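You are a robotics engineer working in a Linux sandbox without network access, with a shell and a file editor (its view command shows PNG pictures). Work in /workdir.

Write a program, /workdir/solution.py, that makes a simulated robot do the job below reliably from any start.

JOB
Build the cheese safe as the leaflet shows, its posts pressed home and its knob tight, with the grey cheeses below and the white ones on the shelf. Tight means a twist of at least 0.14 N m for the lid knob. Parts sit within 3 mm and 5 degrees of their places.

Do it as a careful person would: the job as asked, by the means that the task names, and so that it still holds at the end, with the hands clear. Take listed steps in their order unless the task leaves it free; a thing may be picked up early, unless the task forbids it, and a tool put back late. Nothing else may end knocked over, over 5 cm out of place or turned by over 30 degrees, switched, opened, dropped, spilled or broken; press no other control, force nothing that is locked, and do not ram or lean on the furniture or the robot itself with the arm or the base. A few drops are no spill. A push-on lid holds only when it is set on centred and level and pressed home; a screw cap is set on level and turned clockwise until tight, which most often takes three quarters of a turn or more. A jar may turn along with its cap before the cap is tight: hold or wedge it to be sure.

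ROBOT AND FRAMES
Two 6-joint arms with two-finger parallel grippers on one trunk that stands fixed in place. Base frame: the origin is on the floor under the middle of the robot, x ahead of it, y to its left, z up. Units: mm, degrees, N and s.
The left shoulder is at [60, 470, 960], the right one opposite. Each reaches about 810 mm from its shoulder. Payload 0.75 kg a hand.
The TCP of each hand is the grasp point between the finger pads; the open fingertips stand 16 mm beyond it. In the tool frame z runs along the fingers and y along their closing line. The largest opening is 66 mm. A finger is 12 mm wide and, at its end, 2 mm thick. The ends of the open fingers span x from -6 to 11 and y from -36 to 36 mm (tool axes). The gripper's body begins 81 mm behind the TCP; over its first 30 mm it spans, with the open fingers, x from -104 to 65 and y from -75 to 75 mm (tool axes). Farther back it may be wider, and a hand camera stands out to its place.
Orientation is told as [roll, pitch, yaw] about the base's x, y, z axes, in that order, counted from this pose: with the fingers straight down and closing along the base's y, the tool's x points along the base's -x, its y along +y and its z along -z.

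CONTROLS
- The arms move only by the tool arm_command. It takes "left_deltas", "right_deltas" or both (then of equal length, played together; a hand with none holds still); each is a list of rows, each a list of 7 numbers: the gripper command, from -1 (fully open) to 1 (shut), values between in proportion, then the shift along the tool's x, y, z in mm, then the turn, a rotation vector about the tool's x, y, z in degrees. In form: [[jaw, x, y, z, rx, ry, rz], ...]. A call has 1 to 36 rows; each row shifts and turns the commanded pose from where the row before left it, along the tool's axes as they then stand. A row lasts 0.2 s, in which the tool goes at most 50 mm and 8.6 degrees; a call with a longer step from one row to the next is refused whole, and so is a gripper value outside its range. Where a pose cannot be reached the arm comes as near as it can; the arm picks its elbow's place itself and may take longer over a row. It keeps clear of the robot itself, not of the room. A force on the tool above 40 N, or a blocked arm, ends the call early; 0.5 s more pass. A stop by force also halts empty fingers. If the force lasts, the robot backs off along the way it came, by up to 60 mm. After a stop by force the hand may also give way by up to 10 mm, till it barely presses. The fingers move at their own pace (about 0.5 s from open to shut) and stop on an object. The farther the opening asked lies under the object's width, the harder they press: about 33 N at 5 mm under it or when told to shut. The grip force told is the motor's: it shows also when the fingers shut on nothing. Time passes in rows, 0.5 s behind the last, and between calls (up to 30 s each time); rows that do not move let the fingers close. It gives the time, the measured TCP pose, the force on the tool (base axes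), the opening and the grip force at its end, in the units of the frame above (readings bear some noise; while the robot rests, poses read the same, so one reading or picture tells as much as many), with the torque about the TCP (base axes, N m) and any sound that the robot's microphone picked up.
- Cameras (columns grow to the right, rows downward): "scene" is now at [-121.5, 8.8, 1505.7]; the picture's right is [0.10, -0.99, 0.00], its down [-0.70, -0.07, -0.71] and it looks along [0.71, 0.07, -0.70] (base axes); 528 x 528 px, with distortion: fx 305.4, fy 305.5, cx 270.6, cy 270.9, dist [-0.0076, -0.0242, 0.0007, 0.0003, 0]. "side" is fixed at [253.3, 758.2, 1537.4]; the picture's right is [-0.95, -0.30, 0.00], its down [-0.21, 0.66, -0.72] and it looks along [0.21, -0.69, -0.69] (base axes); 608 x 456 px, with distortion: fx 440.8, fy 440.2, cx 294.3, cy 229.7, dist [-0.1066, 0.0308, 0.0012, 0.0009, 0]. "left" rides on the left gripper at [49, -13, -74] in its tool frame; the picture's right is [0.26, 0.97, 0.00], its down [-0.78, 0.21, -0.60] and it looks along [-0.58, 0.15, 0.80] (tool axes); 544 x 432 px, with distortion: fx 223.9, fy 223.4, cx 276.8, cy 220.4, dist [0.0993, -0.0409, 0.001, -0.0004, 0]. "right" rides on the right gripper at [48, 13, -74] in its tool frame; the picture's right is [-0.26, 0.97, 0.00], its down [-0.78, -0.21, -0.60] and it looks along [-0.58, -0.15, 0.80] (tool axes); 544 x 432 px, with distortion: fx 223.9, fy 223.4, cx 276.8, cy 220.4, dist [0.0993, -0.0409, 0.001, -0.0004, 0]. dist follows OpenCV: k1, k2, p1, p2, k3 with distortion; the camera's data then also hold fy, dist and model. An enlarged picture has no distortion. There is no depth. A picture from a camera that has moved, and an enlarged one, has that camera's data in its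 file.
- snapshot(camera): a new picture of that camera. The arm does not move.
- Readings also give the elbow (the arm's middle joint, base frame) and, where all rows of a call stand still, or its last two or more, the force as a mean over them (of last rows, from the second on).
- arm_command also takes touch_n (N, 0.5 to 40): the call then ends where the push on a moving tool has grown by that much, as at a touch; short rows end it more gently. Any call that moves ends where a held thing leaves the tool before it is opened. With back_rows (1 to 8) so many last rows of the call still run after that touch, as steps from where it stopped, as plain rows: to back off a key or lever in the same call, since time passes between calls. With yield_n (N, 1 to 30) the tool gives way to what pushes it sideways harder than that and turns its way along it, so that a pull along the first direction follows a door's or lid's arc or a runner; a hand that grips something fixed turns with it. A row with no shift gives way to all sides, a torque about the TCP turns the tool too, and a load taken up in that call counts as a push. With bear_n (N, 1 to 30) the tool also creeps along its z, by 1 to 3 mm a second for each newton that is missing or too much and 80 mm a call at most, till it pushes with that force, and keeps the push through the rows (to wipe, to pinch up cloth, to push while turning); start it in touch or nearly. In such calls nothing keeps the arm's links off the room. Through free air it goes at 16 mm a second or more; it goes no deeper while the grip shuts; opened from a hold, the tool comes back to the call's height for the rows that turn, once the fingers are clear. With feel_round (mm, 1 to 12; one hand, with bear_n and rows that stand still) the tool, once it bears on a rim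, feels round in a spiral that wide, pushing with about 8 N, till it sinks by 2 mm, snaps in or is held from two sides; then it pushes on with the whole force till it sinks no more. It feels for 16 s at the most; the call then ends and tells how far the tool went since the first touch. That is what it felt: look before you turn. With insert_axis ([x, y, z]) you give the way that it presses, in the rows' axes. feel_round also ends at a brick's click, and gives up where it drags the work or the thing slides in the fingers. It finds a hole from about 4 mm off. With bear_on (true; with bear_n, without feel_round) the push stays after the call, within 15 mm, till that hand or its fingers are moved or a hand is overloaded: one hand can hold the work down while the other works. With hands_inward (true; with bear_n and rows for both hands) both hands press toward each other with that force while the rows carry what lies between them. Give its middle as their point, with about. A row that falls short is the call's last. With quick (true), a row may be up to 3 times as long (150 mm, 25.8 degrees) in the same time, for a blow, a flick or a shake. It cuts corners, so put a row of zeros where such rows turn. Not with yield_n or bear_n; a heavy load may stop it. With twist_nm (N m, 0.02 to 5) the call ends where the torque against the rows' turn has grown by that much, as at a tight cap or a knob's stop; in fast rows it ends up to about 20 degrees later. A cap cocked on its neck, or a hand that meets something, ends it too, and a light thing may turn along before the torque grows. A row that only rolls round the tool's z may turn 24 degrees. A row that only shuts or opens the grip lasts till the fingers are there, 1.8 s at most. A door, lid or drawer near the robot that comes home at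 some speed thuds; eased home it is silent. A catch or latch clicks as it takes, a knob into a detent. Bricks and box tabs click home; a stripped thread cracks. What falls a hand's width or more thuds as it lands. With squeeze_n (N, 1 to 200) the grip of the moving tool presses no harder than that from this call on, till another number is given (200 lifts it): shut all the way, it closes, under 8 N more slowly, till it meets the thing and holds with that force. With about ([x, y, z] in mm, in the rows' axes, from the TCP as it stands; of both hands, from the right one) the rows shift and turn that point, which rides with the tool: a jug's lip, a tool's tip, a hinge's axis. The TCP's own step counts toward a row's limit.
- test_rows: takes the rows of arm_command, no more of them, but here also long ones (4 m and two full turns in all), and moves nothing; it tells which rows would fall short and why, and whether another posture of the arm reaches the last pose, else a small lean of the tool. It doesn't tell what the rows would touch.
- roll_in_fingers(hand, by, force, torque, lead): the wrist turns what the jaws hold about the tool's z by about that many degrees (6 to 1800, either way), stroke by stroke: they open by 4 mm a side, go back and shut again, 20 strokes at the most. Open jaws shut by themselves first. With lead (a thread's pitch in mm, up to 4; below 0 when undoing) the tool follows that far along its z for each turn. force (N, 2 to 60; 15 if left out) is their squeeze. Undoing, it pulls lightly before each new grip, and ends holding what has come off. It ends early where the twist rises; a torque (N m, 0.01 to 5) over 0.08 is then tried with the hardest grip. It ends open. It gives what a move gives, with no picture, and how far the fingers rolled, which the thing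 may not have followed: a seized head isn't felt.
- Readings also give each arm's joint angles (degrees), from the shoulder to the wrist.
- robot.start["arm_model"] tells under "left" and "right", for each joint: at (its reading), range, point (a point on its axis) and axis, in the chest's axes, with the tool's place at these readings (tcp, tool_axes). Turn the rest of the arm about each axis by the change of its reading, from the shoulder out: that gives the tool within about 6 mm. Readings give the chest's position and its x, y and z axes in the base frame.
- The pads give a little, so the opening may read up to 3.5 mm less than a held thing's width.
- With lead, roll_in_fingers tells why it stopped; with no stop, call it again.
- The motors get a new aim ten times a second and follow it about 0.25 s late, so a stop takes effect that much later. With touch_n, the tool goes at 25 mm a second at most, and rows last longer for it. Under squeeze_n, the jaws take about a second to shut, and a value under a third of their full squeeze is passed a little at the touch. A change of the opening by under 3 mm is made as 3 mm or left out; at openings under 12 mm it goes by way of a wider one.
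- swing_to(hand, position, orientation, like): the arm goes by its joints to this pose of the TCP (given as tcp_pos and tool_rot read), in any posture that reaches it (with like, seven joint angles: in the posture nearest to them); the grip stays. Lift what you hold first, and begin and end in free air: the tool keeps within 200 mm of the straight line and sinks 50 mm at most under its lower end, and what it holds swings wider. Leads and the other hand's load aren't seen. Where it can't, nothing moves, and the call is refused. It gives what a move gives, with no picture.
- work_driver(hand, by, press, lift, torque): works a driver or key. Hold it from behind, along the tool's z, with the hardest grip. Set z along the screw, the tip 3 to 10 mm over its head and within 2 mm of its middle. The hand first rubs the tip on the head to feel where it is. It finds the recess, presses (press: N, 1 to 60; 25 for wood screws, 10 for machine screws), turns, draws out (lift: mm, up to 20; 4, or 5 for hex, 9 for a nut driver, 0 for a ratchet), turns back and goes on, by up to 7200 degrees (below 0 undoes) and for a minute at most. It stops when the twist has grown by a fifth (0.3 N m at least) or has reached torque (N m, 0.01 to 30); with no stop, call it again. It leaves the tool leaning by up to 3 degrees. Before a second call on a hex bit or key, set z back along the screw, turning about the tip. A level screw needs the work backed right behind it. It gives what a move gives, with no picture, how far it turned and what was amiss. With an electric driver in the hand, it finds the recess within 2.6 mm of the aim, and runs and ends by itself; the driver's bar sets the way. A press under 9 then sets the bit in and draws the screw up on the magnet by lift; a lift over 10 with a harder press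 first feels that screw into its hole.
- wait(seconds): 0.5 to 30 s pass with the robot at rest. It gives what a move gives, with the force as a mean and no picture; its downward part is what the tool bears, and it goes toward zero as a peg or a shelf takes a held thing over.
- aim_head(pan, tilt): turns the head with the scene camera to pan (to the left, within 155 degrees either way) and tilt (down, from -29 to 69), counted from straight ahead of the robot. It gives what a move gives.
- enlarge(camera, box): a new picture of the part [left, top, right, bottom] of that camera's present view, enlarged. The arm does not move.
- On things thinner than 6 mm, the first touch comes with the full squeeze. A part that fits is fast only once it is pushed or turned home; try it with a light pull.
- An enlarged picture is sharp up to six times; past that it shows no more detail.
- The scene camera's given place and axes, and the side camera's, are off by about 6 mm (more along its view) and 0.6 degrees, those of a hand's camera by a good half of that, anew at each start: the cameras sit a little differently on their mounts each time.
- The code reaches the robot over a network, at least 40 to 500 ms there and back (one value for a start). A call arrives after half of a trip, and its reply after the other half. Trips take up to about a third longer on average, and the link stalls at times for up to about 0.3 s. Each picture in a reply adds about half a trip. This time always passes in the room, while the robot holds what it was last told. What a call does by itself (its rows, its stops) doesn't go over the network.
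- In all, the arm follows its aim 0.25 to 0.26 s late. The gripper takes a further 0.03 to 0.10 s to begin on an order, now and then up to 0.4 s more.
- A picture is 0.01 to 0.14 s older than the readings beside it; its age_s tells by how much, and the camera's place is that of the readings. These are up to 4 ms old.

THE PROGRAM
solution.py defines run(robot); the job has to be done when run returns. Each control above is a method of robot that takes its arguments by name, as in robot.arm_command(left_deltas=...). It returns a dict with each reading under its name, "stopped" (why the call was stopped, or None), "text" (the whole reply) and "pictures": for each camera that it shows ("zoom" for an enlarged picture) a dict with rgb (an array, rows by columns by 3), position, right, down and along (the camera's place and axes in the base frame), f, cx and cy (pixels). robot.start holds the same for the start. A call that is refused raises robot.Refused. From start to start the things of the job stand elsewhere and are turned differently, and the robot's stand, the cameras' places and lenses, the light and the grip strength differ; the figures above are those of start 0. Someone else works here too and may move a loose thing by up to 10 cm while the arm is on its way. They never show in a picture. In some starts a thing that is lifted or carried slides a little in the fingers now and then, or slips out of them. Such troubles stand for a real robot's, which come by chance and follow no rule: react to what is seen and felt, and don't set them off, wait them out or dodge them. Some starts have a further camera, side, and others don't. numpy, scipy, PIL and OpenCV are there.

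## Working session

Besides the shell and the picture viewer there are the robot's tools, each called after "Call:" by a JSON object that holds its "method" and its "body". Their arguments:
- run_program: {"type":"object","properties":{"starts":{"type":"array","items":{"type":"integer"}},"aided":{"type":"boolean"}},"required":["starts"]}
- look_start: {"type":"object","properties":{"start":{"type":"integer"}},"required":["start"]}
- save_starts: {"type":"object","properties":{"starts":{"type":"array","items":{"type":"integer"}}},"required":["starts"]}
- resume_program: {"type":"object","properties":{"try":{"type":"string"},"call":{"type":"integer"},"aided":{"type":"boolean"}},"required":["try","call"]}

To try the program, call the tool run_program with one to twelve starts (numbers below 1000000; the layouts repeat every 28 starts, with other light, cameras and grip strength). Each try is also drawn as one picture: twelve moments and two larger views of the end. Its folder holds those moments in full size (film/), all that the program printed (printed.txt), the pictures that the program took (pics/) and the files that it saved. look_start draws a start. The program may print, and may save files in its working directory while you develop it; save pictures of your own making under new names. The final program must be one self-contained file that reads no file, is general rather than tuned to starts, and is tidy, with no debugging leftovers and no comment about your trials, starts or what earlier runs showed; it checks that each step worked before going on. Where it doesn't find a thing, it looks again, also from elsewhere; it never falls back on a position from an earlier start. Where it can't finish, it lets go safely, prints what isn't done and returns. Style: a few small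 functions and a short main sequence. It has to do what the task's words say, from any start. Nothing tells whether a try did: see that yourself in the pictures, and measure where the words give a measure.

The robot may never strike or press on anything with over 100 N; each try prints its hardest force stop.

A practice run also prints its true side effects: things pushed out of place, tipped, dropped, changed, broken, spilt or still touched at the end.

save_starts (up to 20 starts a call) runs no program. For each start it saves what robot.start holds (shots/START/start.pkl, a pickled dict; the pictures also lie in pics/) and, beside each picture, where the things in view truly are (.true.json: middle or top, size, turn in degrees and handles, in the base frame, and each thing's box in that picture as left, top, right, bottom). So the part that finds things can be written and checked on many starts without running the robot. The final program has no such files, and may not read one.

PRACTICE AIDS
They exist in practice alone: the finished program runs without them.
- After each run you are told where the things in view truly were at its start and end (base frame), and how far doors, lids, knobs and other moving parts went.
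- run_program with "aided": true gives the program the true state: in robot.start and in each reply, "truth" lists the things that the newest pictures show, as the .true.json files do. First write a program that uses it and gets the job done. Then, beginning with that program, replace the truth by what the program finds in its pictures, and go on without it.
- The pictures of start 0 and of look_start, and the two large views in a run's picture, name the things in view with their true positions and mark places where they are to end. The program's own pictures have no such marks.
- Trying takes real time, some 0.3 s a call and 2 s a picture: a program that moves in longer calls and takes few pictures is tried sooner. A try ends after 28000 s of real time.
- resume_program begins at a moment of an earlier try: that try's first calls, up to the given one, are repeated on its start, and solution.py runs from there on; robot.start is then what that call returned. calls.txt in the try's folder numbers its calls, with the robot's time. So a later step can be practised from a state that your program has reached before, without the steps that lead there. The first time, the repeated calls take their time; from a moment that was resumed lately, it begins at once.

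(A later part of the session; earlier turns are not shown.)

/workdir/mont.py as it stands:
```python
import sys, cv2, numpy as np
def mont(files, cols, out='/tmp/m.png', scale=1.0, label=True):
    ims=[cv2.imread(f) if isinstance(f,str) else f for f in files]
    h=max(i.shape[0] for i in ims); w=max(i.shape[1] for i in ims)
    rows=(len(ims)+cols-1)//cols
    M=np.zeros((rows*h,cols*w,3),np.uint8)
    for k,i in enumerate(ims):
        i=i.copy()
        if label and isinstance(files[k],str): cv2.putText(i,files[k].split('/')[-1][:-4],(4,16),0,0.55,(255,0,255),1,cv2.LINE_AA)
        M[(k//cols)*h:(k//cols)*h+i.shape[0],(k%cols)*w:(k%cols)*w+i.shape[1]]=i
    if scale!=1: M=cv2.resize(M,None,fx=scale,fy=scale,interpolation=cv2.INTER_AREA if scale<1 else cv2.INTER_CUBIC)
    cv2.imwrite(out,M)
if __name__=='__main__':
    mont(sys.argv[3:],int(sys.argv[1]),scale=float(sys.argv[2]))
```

View /workdir/runs/014_start0/film.png

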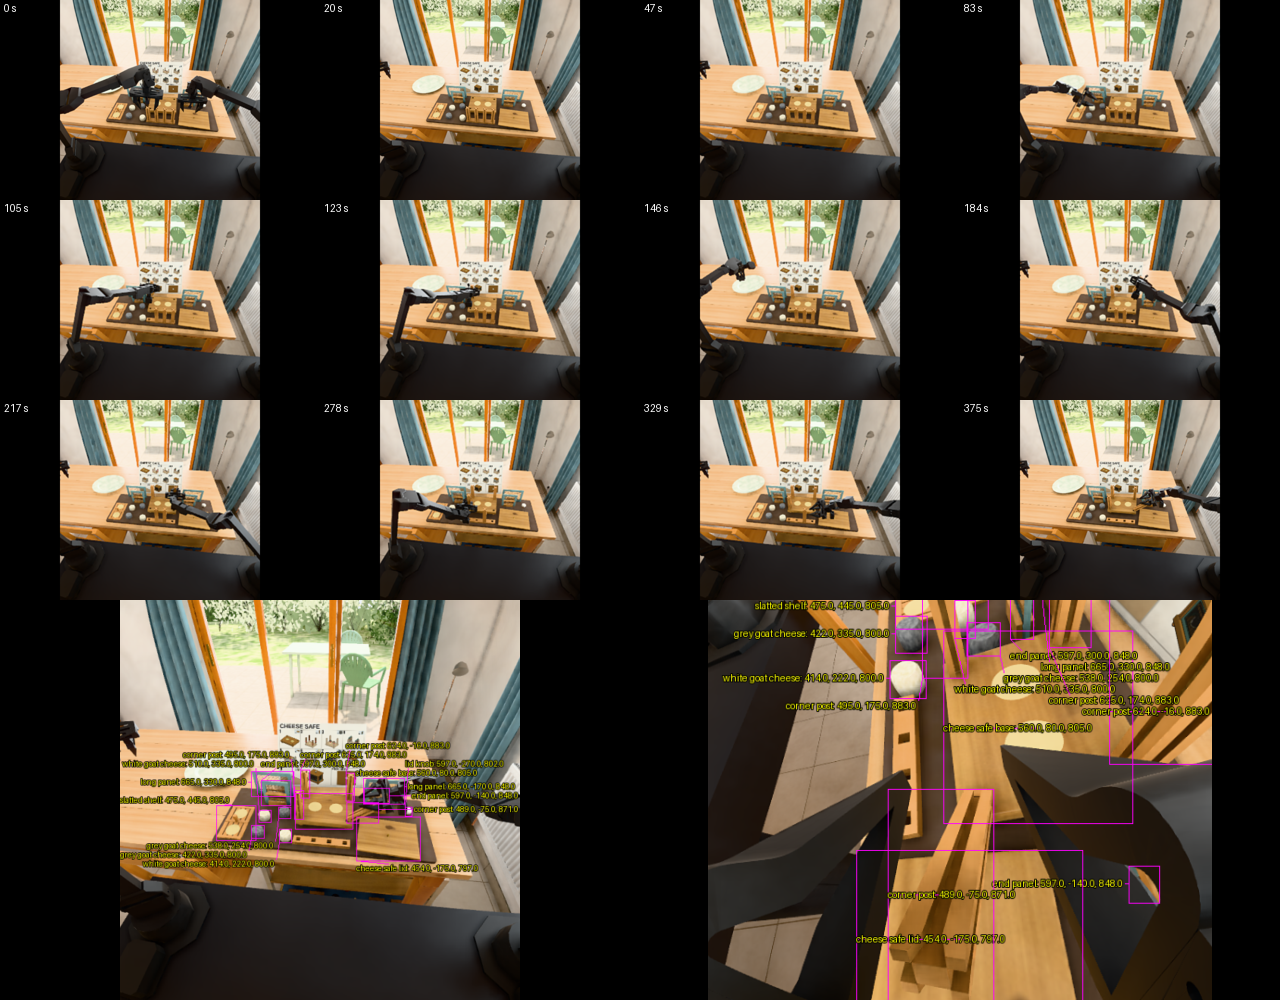

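```bash
cd /workdir; awk '$1>88' runs/014_start0/log.txt | grep -E " rise | push |TEXT|TRUTH|after" | cut -c1-200 | grep -v "rise 7\|rise 13\|push 6\|rise 2 "; awk '$1>188 && $1<212' runs/014_start0/log.txt | cut -c1-200 | grep -v rise; ls runs/014_start0/pics | grep png | tr '\n' ' '
```

```text
  95  194.5 TRUTH [('cheese safe base', [560.0, 80.0, 805.0], 0, -90.0), ('corner post', [625.0, 175.0, 883.0], 0, -90.0), ('corner post', [405.0, 110.0, 857.0], 0, 180.0), ('corner post', [405.0, 50.
 102  200.8 rise 16 [-0.2  -0.87 17.07 -0.23 -0.02 -0.21]
 104  202.7 rise 10 [ 0.93 -1.37 14.54 -0.31 -0.22 -0.11]
 106  204.6 rise 4 [ 0.94 -0.4   4.46 -0.06 -0.4   0.03]
 108  206.5 rise 0 [ 0.54 -0.13  1.66 -0.07 -0.07 -0.03]
 109  207.5 rise -2 [ 0.55 -0.67  1.57 -0.27  0.01 -0.02]
 111  209.7 push 3 [ 0.62 -1.03  1.47 -0.36 -0.07 -0.02] lag [-0.34 -0.59  0.41  0.63 -0.07  0.01] F [-1.5 -3.   5.9] M [0.06, -0.01, 0.04]
 115  213.4 push 10 [ 0.45 -1.21  1.34 -0.37  0.14  0.2 ] lag [-0.31  0.31  0.74  1.81 -0.03 -0.51] F [ 0.6  1.1 11.5] M [0.09, -0.15, -0.02]
 117  215.2 push 15 [ 0.29 -1.16  1.32 -0.16  0.    0.18] lag [-0.26  1.    1.05  2.27 -0.05 -0.41] F [-1.1 -0.8 14.6] M [0.06, -0.16, -0.03]
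 119  217.2 push 20 [ 0.67 -1.08  1.13 -0.05 -0.37  0.05] lag [ 0.53  1.6   1.44  2.84 -0.19 -0.05] F [ 3.4  1.9 18.5] M [0.01, -0.27, 0.03]
 120  218.2 TEXT arm_command None ['heard: snap']
 121  219.2 push 25 [ 1.03  0.16  0.2   0.24 -0.27  0.15] lag [ 0.48  2.25  1.72  3.24 -0.23 -0.35] F [ 0.5 -1.6 21.1] M [0.05, -0.33, -0.02]
 123  221.2 push 30 [ 2.08  0.36 -1.62  0.35 -0.82  0.11] lag [ 0.5   2.75  1.97  4.02 -0.25 -0.45] F [ 2.4  1.6 23.8] M [-0.13, -0.31, -0.09]
 125  222.8 after [-0.11  0.17  1.33  0.1   0.23 -0.35]
 151  271.2 TRUTH [('cheese safe base', [560.0, 80.0, 805.0], 0, -90.0), ('corner post', [626.0, 174.0, 883.0], 0, -91.0), ('corner post', [495.0, 176.0, 902.0], 0, 180.0), ('corner post', [405.0, 50.
 158  277.5 rise 16 [-0.48 -0.82 16.85 -0.17 -0.    0.27]
 160  279.4 rise 10 [-0.03  0.92 10.08 -0.02  0.01 -0.02]
 162  281.4 rise 4 [ 0.02  0.69  4.53 -0.15  0.13 -0.36]
 164  283.4 rise 0 [-0.66  0.8   2.64  0.1   0.23 -0.02]
 165  284.3 rise -2 [-0.66  0.97  2.58  0.07  0.44 -0.03]
 167  286.3 push 3 [-0.66  0.86  2.38  0.17  0.44  0.09] lag [-0.39 -0.2   0.42  0.42 -0.57 -0.07] F [ 0.2 -0.4  7.3] M [-0.03, -0.04, -0.07]
 170  289.3 TEXT arm_command None ['heard: snap']
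 171  290.4 push 10 [-0.36  1.13  1.54  0.03  0.24 -0.04] lag [-0.39  0.34  0.83  0.93 -1.    0.15] F [ 1.5 -2.8 10.3] M [0.05, -0.18, 0.06]
 173  292.1 push 15 [-0.27  1.29  1.31  0.09  0.03 -0.02] lag [-0.35  0.81  1.15  1.21 -1.23  0.29] F [ 1.8 -1.3 14.8] M [-0.1, -0.38, -0.09]
 175  293.9 push 20 [-0.48  1.7   1.22  0.38  0.04 -0.08] lag [-0.29  1.24  1.36  1.87 -1.57 -0.12] F [-1.  -1.6 19.5] M [0.15, -0.24, 0.12]
 177  295.9 push 25 [-0.29  1.58  1.1   0.34 -0.06 -0.18] lag [-0.24  1.73  1.54  2.36 -1.86 -0.47] F [ 1.8 -2.3 22.9] M [0.02, -0.43, 0.11]
 179  297.9 push 30 [ 0.61  1.62 -0.48  0.19 -0.57 -0.2 ] lag [ 0.17  2.13  1.89  2.31 -1.91  0.03] F [ 2.7 -1.5 23.7] M [0.04, -0.47, -0.02]
 181  299.1 after [ 0.09 -0.23  0.21 -0.01  0.24  0.25]
 205  345.4 TRUTH [('cheese safe base', [560.0, 80.0, 805.0], 0, -90.0), ('corner post', [625.0, 174.0, 883.0], 0, -91.0), ('corner post', [495.0, 175.0, 883.0], 0, 180.0), ('corner post', [496.0, -15
 209  348.9 rise 16 [-0.99  0.26 17.12  0.06  0.5  -0.1 ]
 211  350.8 rise 10 [-1.92 -1.67 17.23 -0.72  0.28 -0.51]
 213  352.9 rise 4 [-2.45 -3.02 17.31 -1.12  0.58 -0.2 ]
 215  354.8 rise 0 [-2.55 -5.54 17.04 -1.44  0.86 -0.11]
 216  356.0 rise -2 [-3.52 -6.17 16.87 -1.75  1.01 -0.34]
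 218  358.0 push 3 [-3.16 -6.05 16.86 -1.74  0.76 -0.42] lag [-0.36  0.62  0.18 -1.54  0.27  0.75] F [ 0.2  1.4 10.3] M [0.22, -0.14, -0.02]
 222  362.0 push 10 [-3.12 -5.88 16.86 -1.63  0.65 -0.46] lag [-0.36  1.32  0.71 -2.27 -0.4  -0.07] F [-3.   0.2 17.2] M [0.24, 0.11, -0.07]
 224  363.9 push 15 [-3.53 -5.95 16.75 -1.55  1.06 -0.14] lag [-0.39  1.8   1.11 -2.78 -0.59  0.29] F [-3.4 -0.3 20.1] M [0.15, 0.02, -0.08]
 226  365.9 push 20 [-2.89 -5.69 16.53 -1.35  0.95  0.01] lag [-0.41  2.28  1.59 -3.05 -0.83  0.41] F [-1.4  0.3 24.1] M [0.21, -0.07, -0.06]
 228  367.9 push 25 [-3.17 -5.21 15.25 -1.18  1.35  0.13] lag [-0.45  2.83  1.68 -3.67 -0.71  0.4 ] F [-0.4  1.6 25.2] M [0.33, 0.03, 0.07]
 230  369.9 push 30 [-2.63 -3.09  9.34 -0.38  1.29  0.3 ] lag [-0.48  2.98  1.97 -3.58 -0.72  0.72] F [-0.1  0.7 25.1] M [0.33, -0.08, -0.01]
 232  371.3 after [-4.58 -2.43  8.09 -0.49  1.3   0.61]
 189  329.3   fit ['r221'] base:91/0.96 end p:15/0.60 long :4/1.00 shelf:26/0.73 grey :6/0.83 grey :24/0.50 white:12/1.00 white:12/0.83 lid:28/1.00 post:36/0.75 post:65/0.82 post:144/0.85 | hand(0.9,0
 190  330.9   move r 2 at [403.7  22.7 899.8] err [-0.99 -0.39  0.55] [ 0.15 -0.27  0.45] F [-1.9 -1.4  0.5] op 43.9  
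 191  330.9   fit ['r221'] base:97/0.98 end p:17/0.65 long :7/0.71 shelf:25/0.72 grey :7/0.71 grey :23/0.52 white:15/1.00 white:10/0.90 lid:24/1.00 post:21/0.81 post:72/0.88 post:185/0.88 |  | chi 2
 192  332.5   move r 3 at [405.   44.4 887. ] err [ 0.35 -0.34  0.32] [ 0.   -0.04  0.28] F [-1.8 -2.2  1.1] op 43.9  
 194  335.0   move r 3 at [404.5  45.2 918.1] err [-1.34 -0.37  0.68] [ 0.43  0.14 -0.14] F [ 1.   0.2 -1.9] op 22.9  {'free': False}
 195  335.0   fit ['r221'] post:220/0.87 | post(1.1,1.2) | chi 2
 195  335.0   fit ['r221'] base:79/0.95 end p:45/0.67 long :34/0.82 shelf:74/0.74 grey :8/0.62 grey :16/0.69 white:10/1.00 white:19/0.89 lid:12/1.00 post:33/0.70 post:109/0.89 |  | chi 2
 196  338.5   move r 9 at [496.1 -21.4 956.8] err [ 1.45 -0.91  0.27] [ 0.07 -0.49  0.11] F [0.5 0.9 1.1] op 22.9  
 197  338.5   fit ['r221'] post:220/0.86 |  | chi 0
 197  338.5   fit ['r221'] base:80/0.95 end p:45/0.69 long :8/0.75 shelf:50/0.72 grey :15/0.73 grey :7/0.71 white:10/0.80 lid:16/0.94 post:88/0.80 post:48/0.96 post:30/0.53 | hand(1.0,0.2) | chi 2
 198  340.2   move r 2 at [495.1 -20.5 936.6] err [ 0.42  0.02 -1.08] [-0.1  -0.43  0.22] F [0.2 0.8 0. ] op 22.9  
 199  341.1   move r 1 at [492.6 -20.6 936. ] err [-2.04 -0.15 -1.64] [-0.04  0.34  0.32] F [ 2.9  2.1 -2.5] op 22.9  
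 200  342.1   move r 1 at [495.  -20.3 939. ] err [0.34 0.14 1.32] [-0.01  0.   -0.11] F [ 0.8  0.1 -1.6] op 22.9  
 201  343.0   move r 1 at [492.7 -20.5 936.7] err [-2.   -0.01 -0.93] [ 0.18 -0.1   0.16] F [0.9 0.2 0.1] op 22.9  
 202  344.0   move r 1 at [492.8 -20.  937.8] err [-1.85  0.49  0.16] [0.17 0.21 0.26] F [-3.4 -0.7 -0.6] op 22.9  
 203  344.0   fit ['r221'] post:220/0.89 |  | chi 0
 203  344.0   fit ['r221'] base:97/0.91 end p:38/0.71 long :5/0.40 shelf:48/0.81 grey :15/0.80 grey :12/0.58 white:11/0.64 lid:17/0.94 post:74/0.76 post:54/0.91 post:18/0.50 |  | chi 1
 204  345.4   move r 1 at [494.7 -20.3 932. ] err [-0.02  0.19 -0.65] [-0.05  0.07  0.18] F [-0.2  0.8 -0.8] op 22.9  
 205  345.4   fit ['r221'] post:220/0.88 |  | chi 0
 205  345.4   fit ['r221'] base:101/0.95 end p:31/0.77 shelf:45/0.76 grey :15/0.93 grey :15/0.60 white:10/0.80 lid:17/0.94 post:70/0.79 post:57/0.91 post:21/0.52 |  | chi 1
 205  345.4 TRUTH [('cheese safe base', [560.0, 80.0, 805.0], 0, -90.0), ('corner post', [625.0, 174.0, 883.0], 0, -91.0), ('corner post', [495.0, 175.0, 883.0], 0, 180.0), ('corner post', [496.0, -15
 207  347.0   move r 1 at [494.6 -20.3 931.7] err [ 0.01  0.13 -0.93] [ 0.01 -0.17  0.18] F [ 3.1  1.6 -2. ] op 22.9  
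 208  347.9   move r 1 at [494.5 -20.3 932.5] err [-0.11  0.15 -0.13] [ 0.11 -0.17  0.09] F [ 3.3  1.7 -0.7] op 22.9  
 209  348.9   move r 1 at [494.9 -20.6 928.8] err [ 0.23 -0.17  1.13] [-0.07 -0.5  -0.1 ] F [1.  0.3 1.2] op 22.9  {'free': False}
 210  349.9   move r 1 at [495.  -20.4 928.8] err [0.31 0.06 4.17] [ 0.12 -0.42  0.19] F [-3.7 -3.1  2.8] op 22.9  {'free': False}
 211  350.8   move r 1 at [496.1 -19.9 928.8] err [1.44 0.59 7.15] [ 0.72 -0.28 -0.51] F [-0.1 -0.5  4.2] op 22.9  {'free': False}
000_left.png 000_right.png 000_scene.png 000_side.png 009_scene.png 010_zoom.png 011_zoom.png 012_zoom.png 017_zoom.png 019_zoom.png 026_zoom.png 028_zoom.png 035_zoom.png 037_zoom.png 042_zoom.png 047_zoom.png 050_zoom.png 053_zoom.png 054_zoom.png 084_zoom.png 088_zoom.png 095_zoom.png 097_zoom.png 102_zoom.png 107_zoom.png 110_zoom.png 117_zoom.png 118_zoom.png 149_zoom.png 152_zoom.png 159_zoom.png 161_zoom.png 167_zoom.png 170_zoom.png 172_zoom.png 178_zoom.png 179_zoom.png 210_zoom.png 213_zoom.png 220_zoom.png 222_zoom.png 226_zoom.png 228_zoom.png 234_zoom.png 236_zoom.png 237_zoom.png 265_zoom.png 268_zoom.png 
```

```bash
cd /workdir; python3 mont.py 2 0.8 runs/014_start0/ov/0{041,095,151,205}.jpg; cp /tmp/m.png /tmp/m1.png; python3 mont.py 4 0.8 runs/014_start0/pics/{054,118,179,237}_zoom.png
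```

```text
(no output)
```

View /tmp/m1.png

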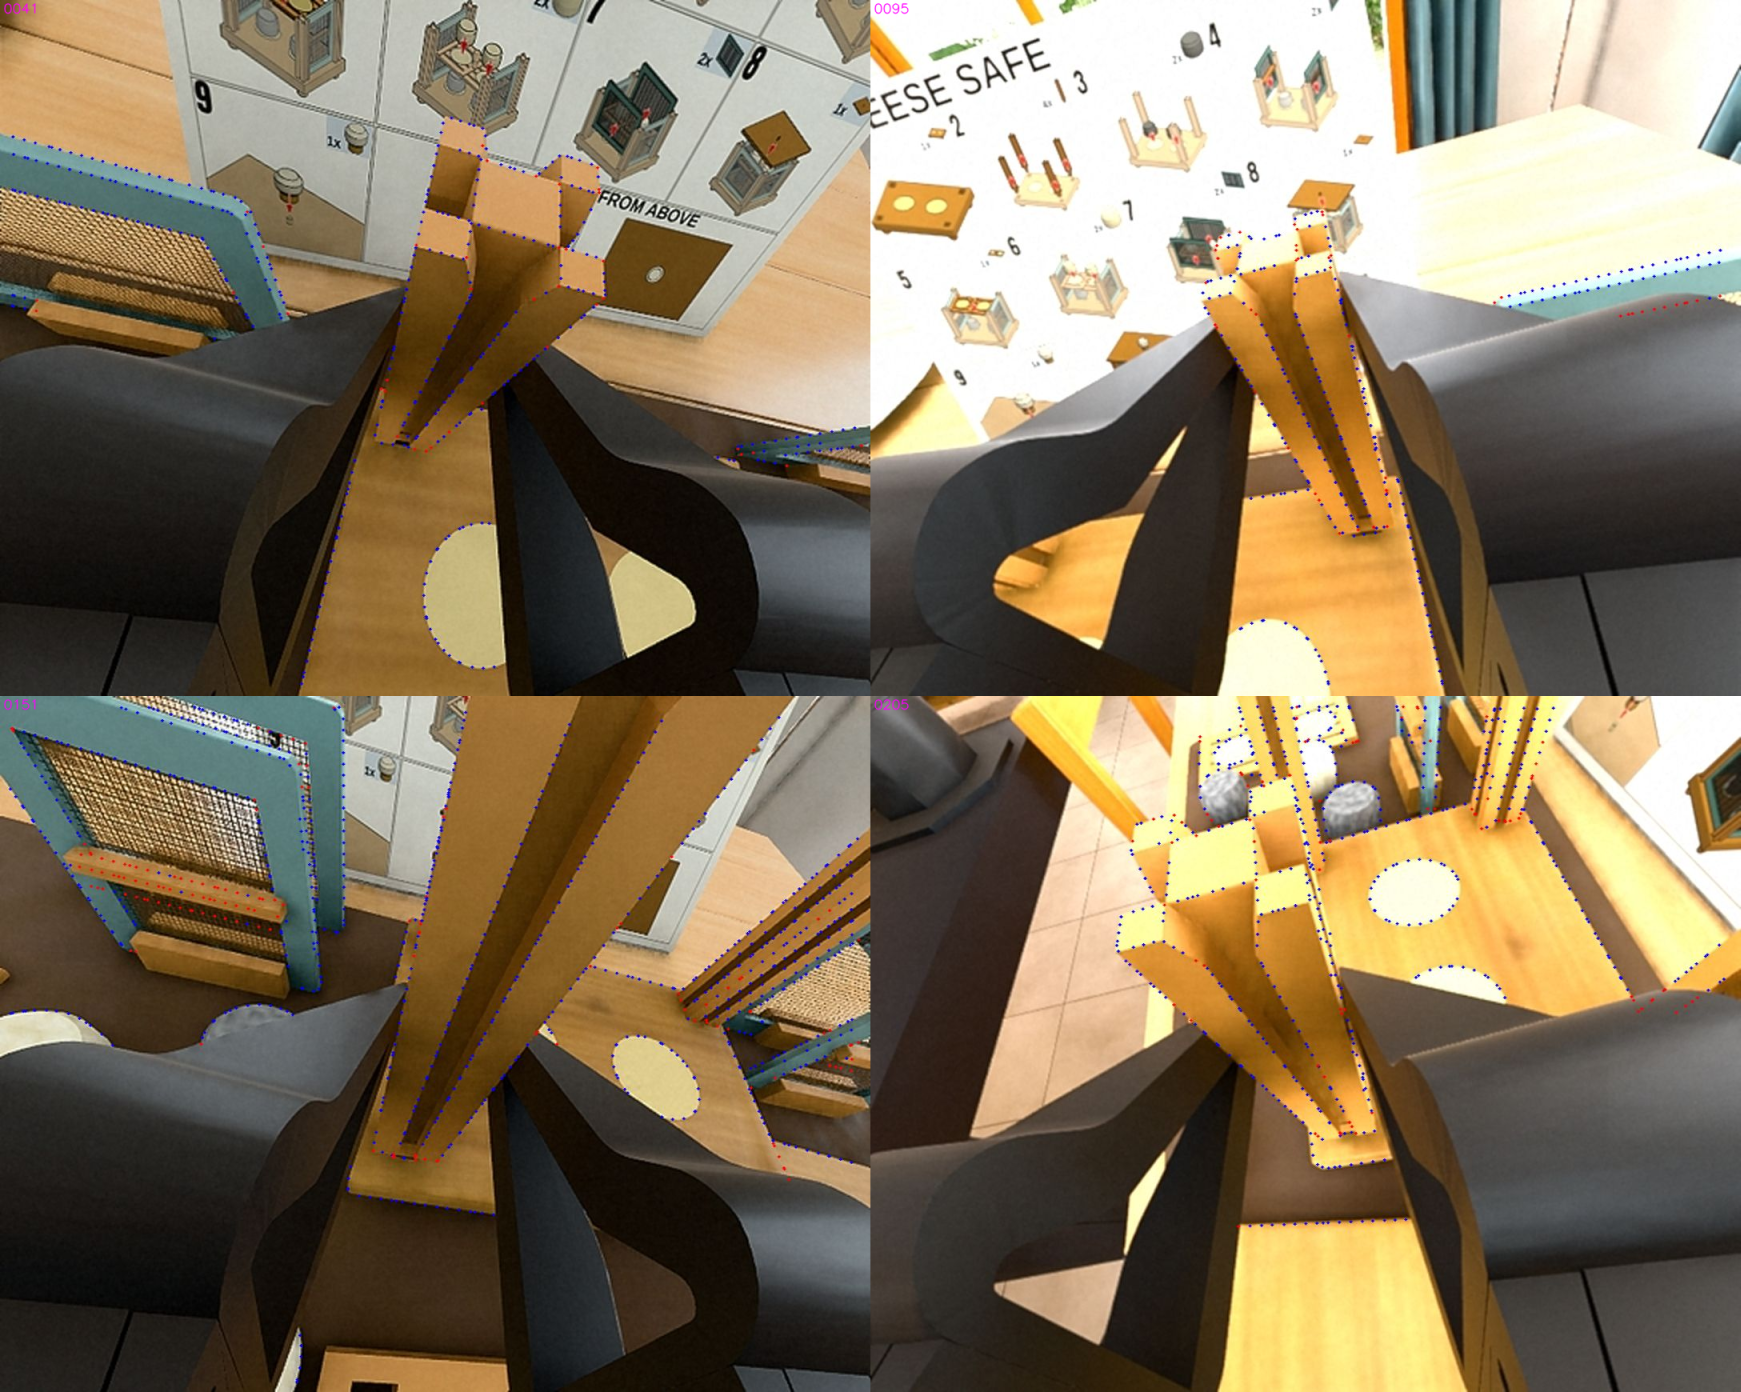

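View /tmp/m.png

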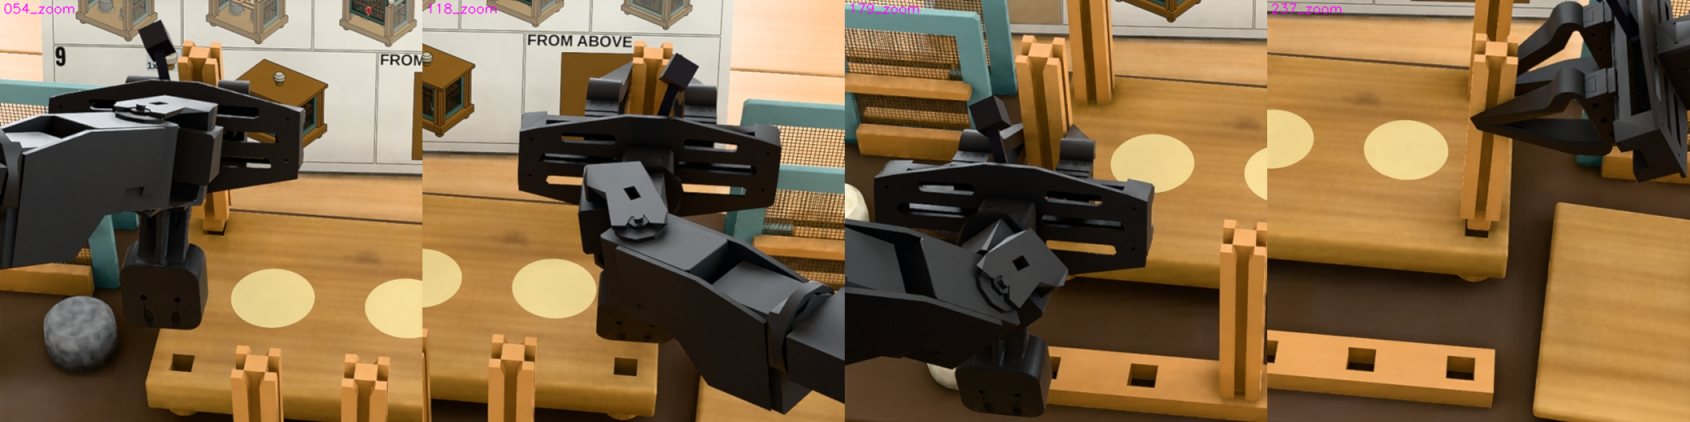

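```bash
cd /workdir; python3 - <<'EOF'
import cv2,numpy as np
a=cv2.imread('runs/014_start0/pics/054_zoom.png')[240:320,230:310];b=cv2.imread('runs/014_start0/pics/237_zoom.png')[240:320,225:305];c=cv2.imread('runs/014_start0/pics/179_zoom.png')[70:150,270:350]
cv2.imwrite('/tmp/m.png',np.hstack([cv2.resize(x,None,fx=6,fy=6,interpolation=cv2.INTER_CUBIC) for x in (a,b,c)]))
EOF
cat runs/014_start0/pics/237_zoom.json
```

```text
{"position": [-121.5, 8.8, 1505.8], "right": [0.1023, -0.9948, 0.0], "down": [-0.6965, -0.0716, -0.714], "along": [0.7102, 0.073, -0.7002], "f": 1832.5, "cx": 85.5, "cy": 162.6, "age_s": 0.03}
```

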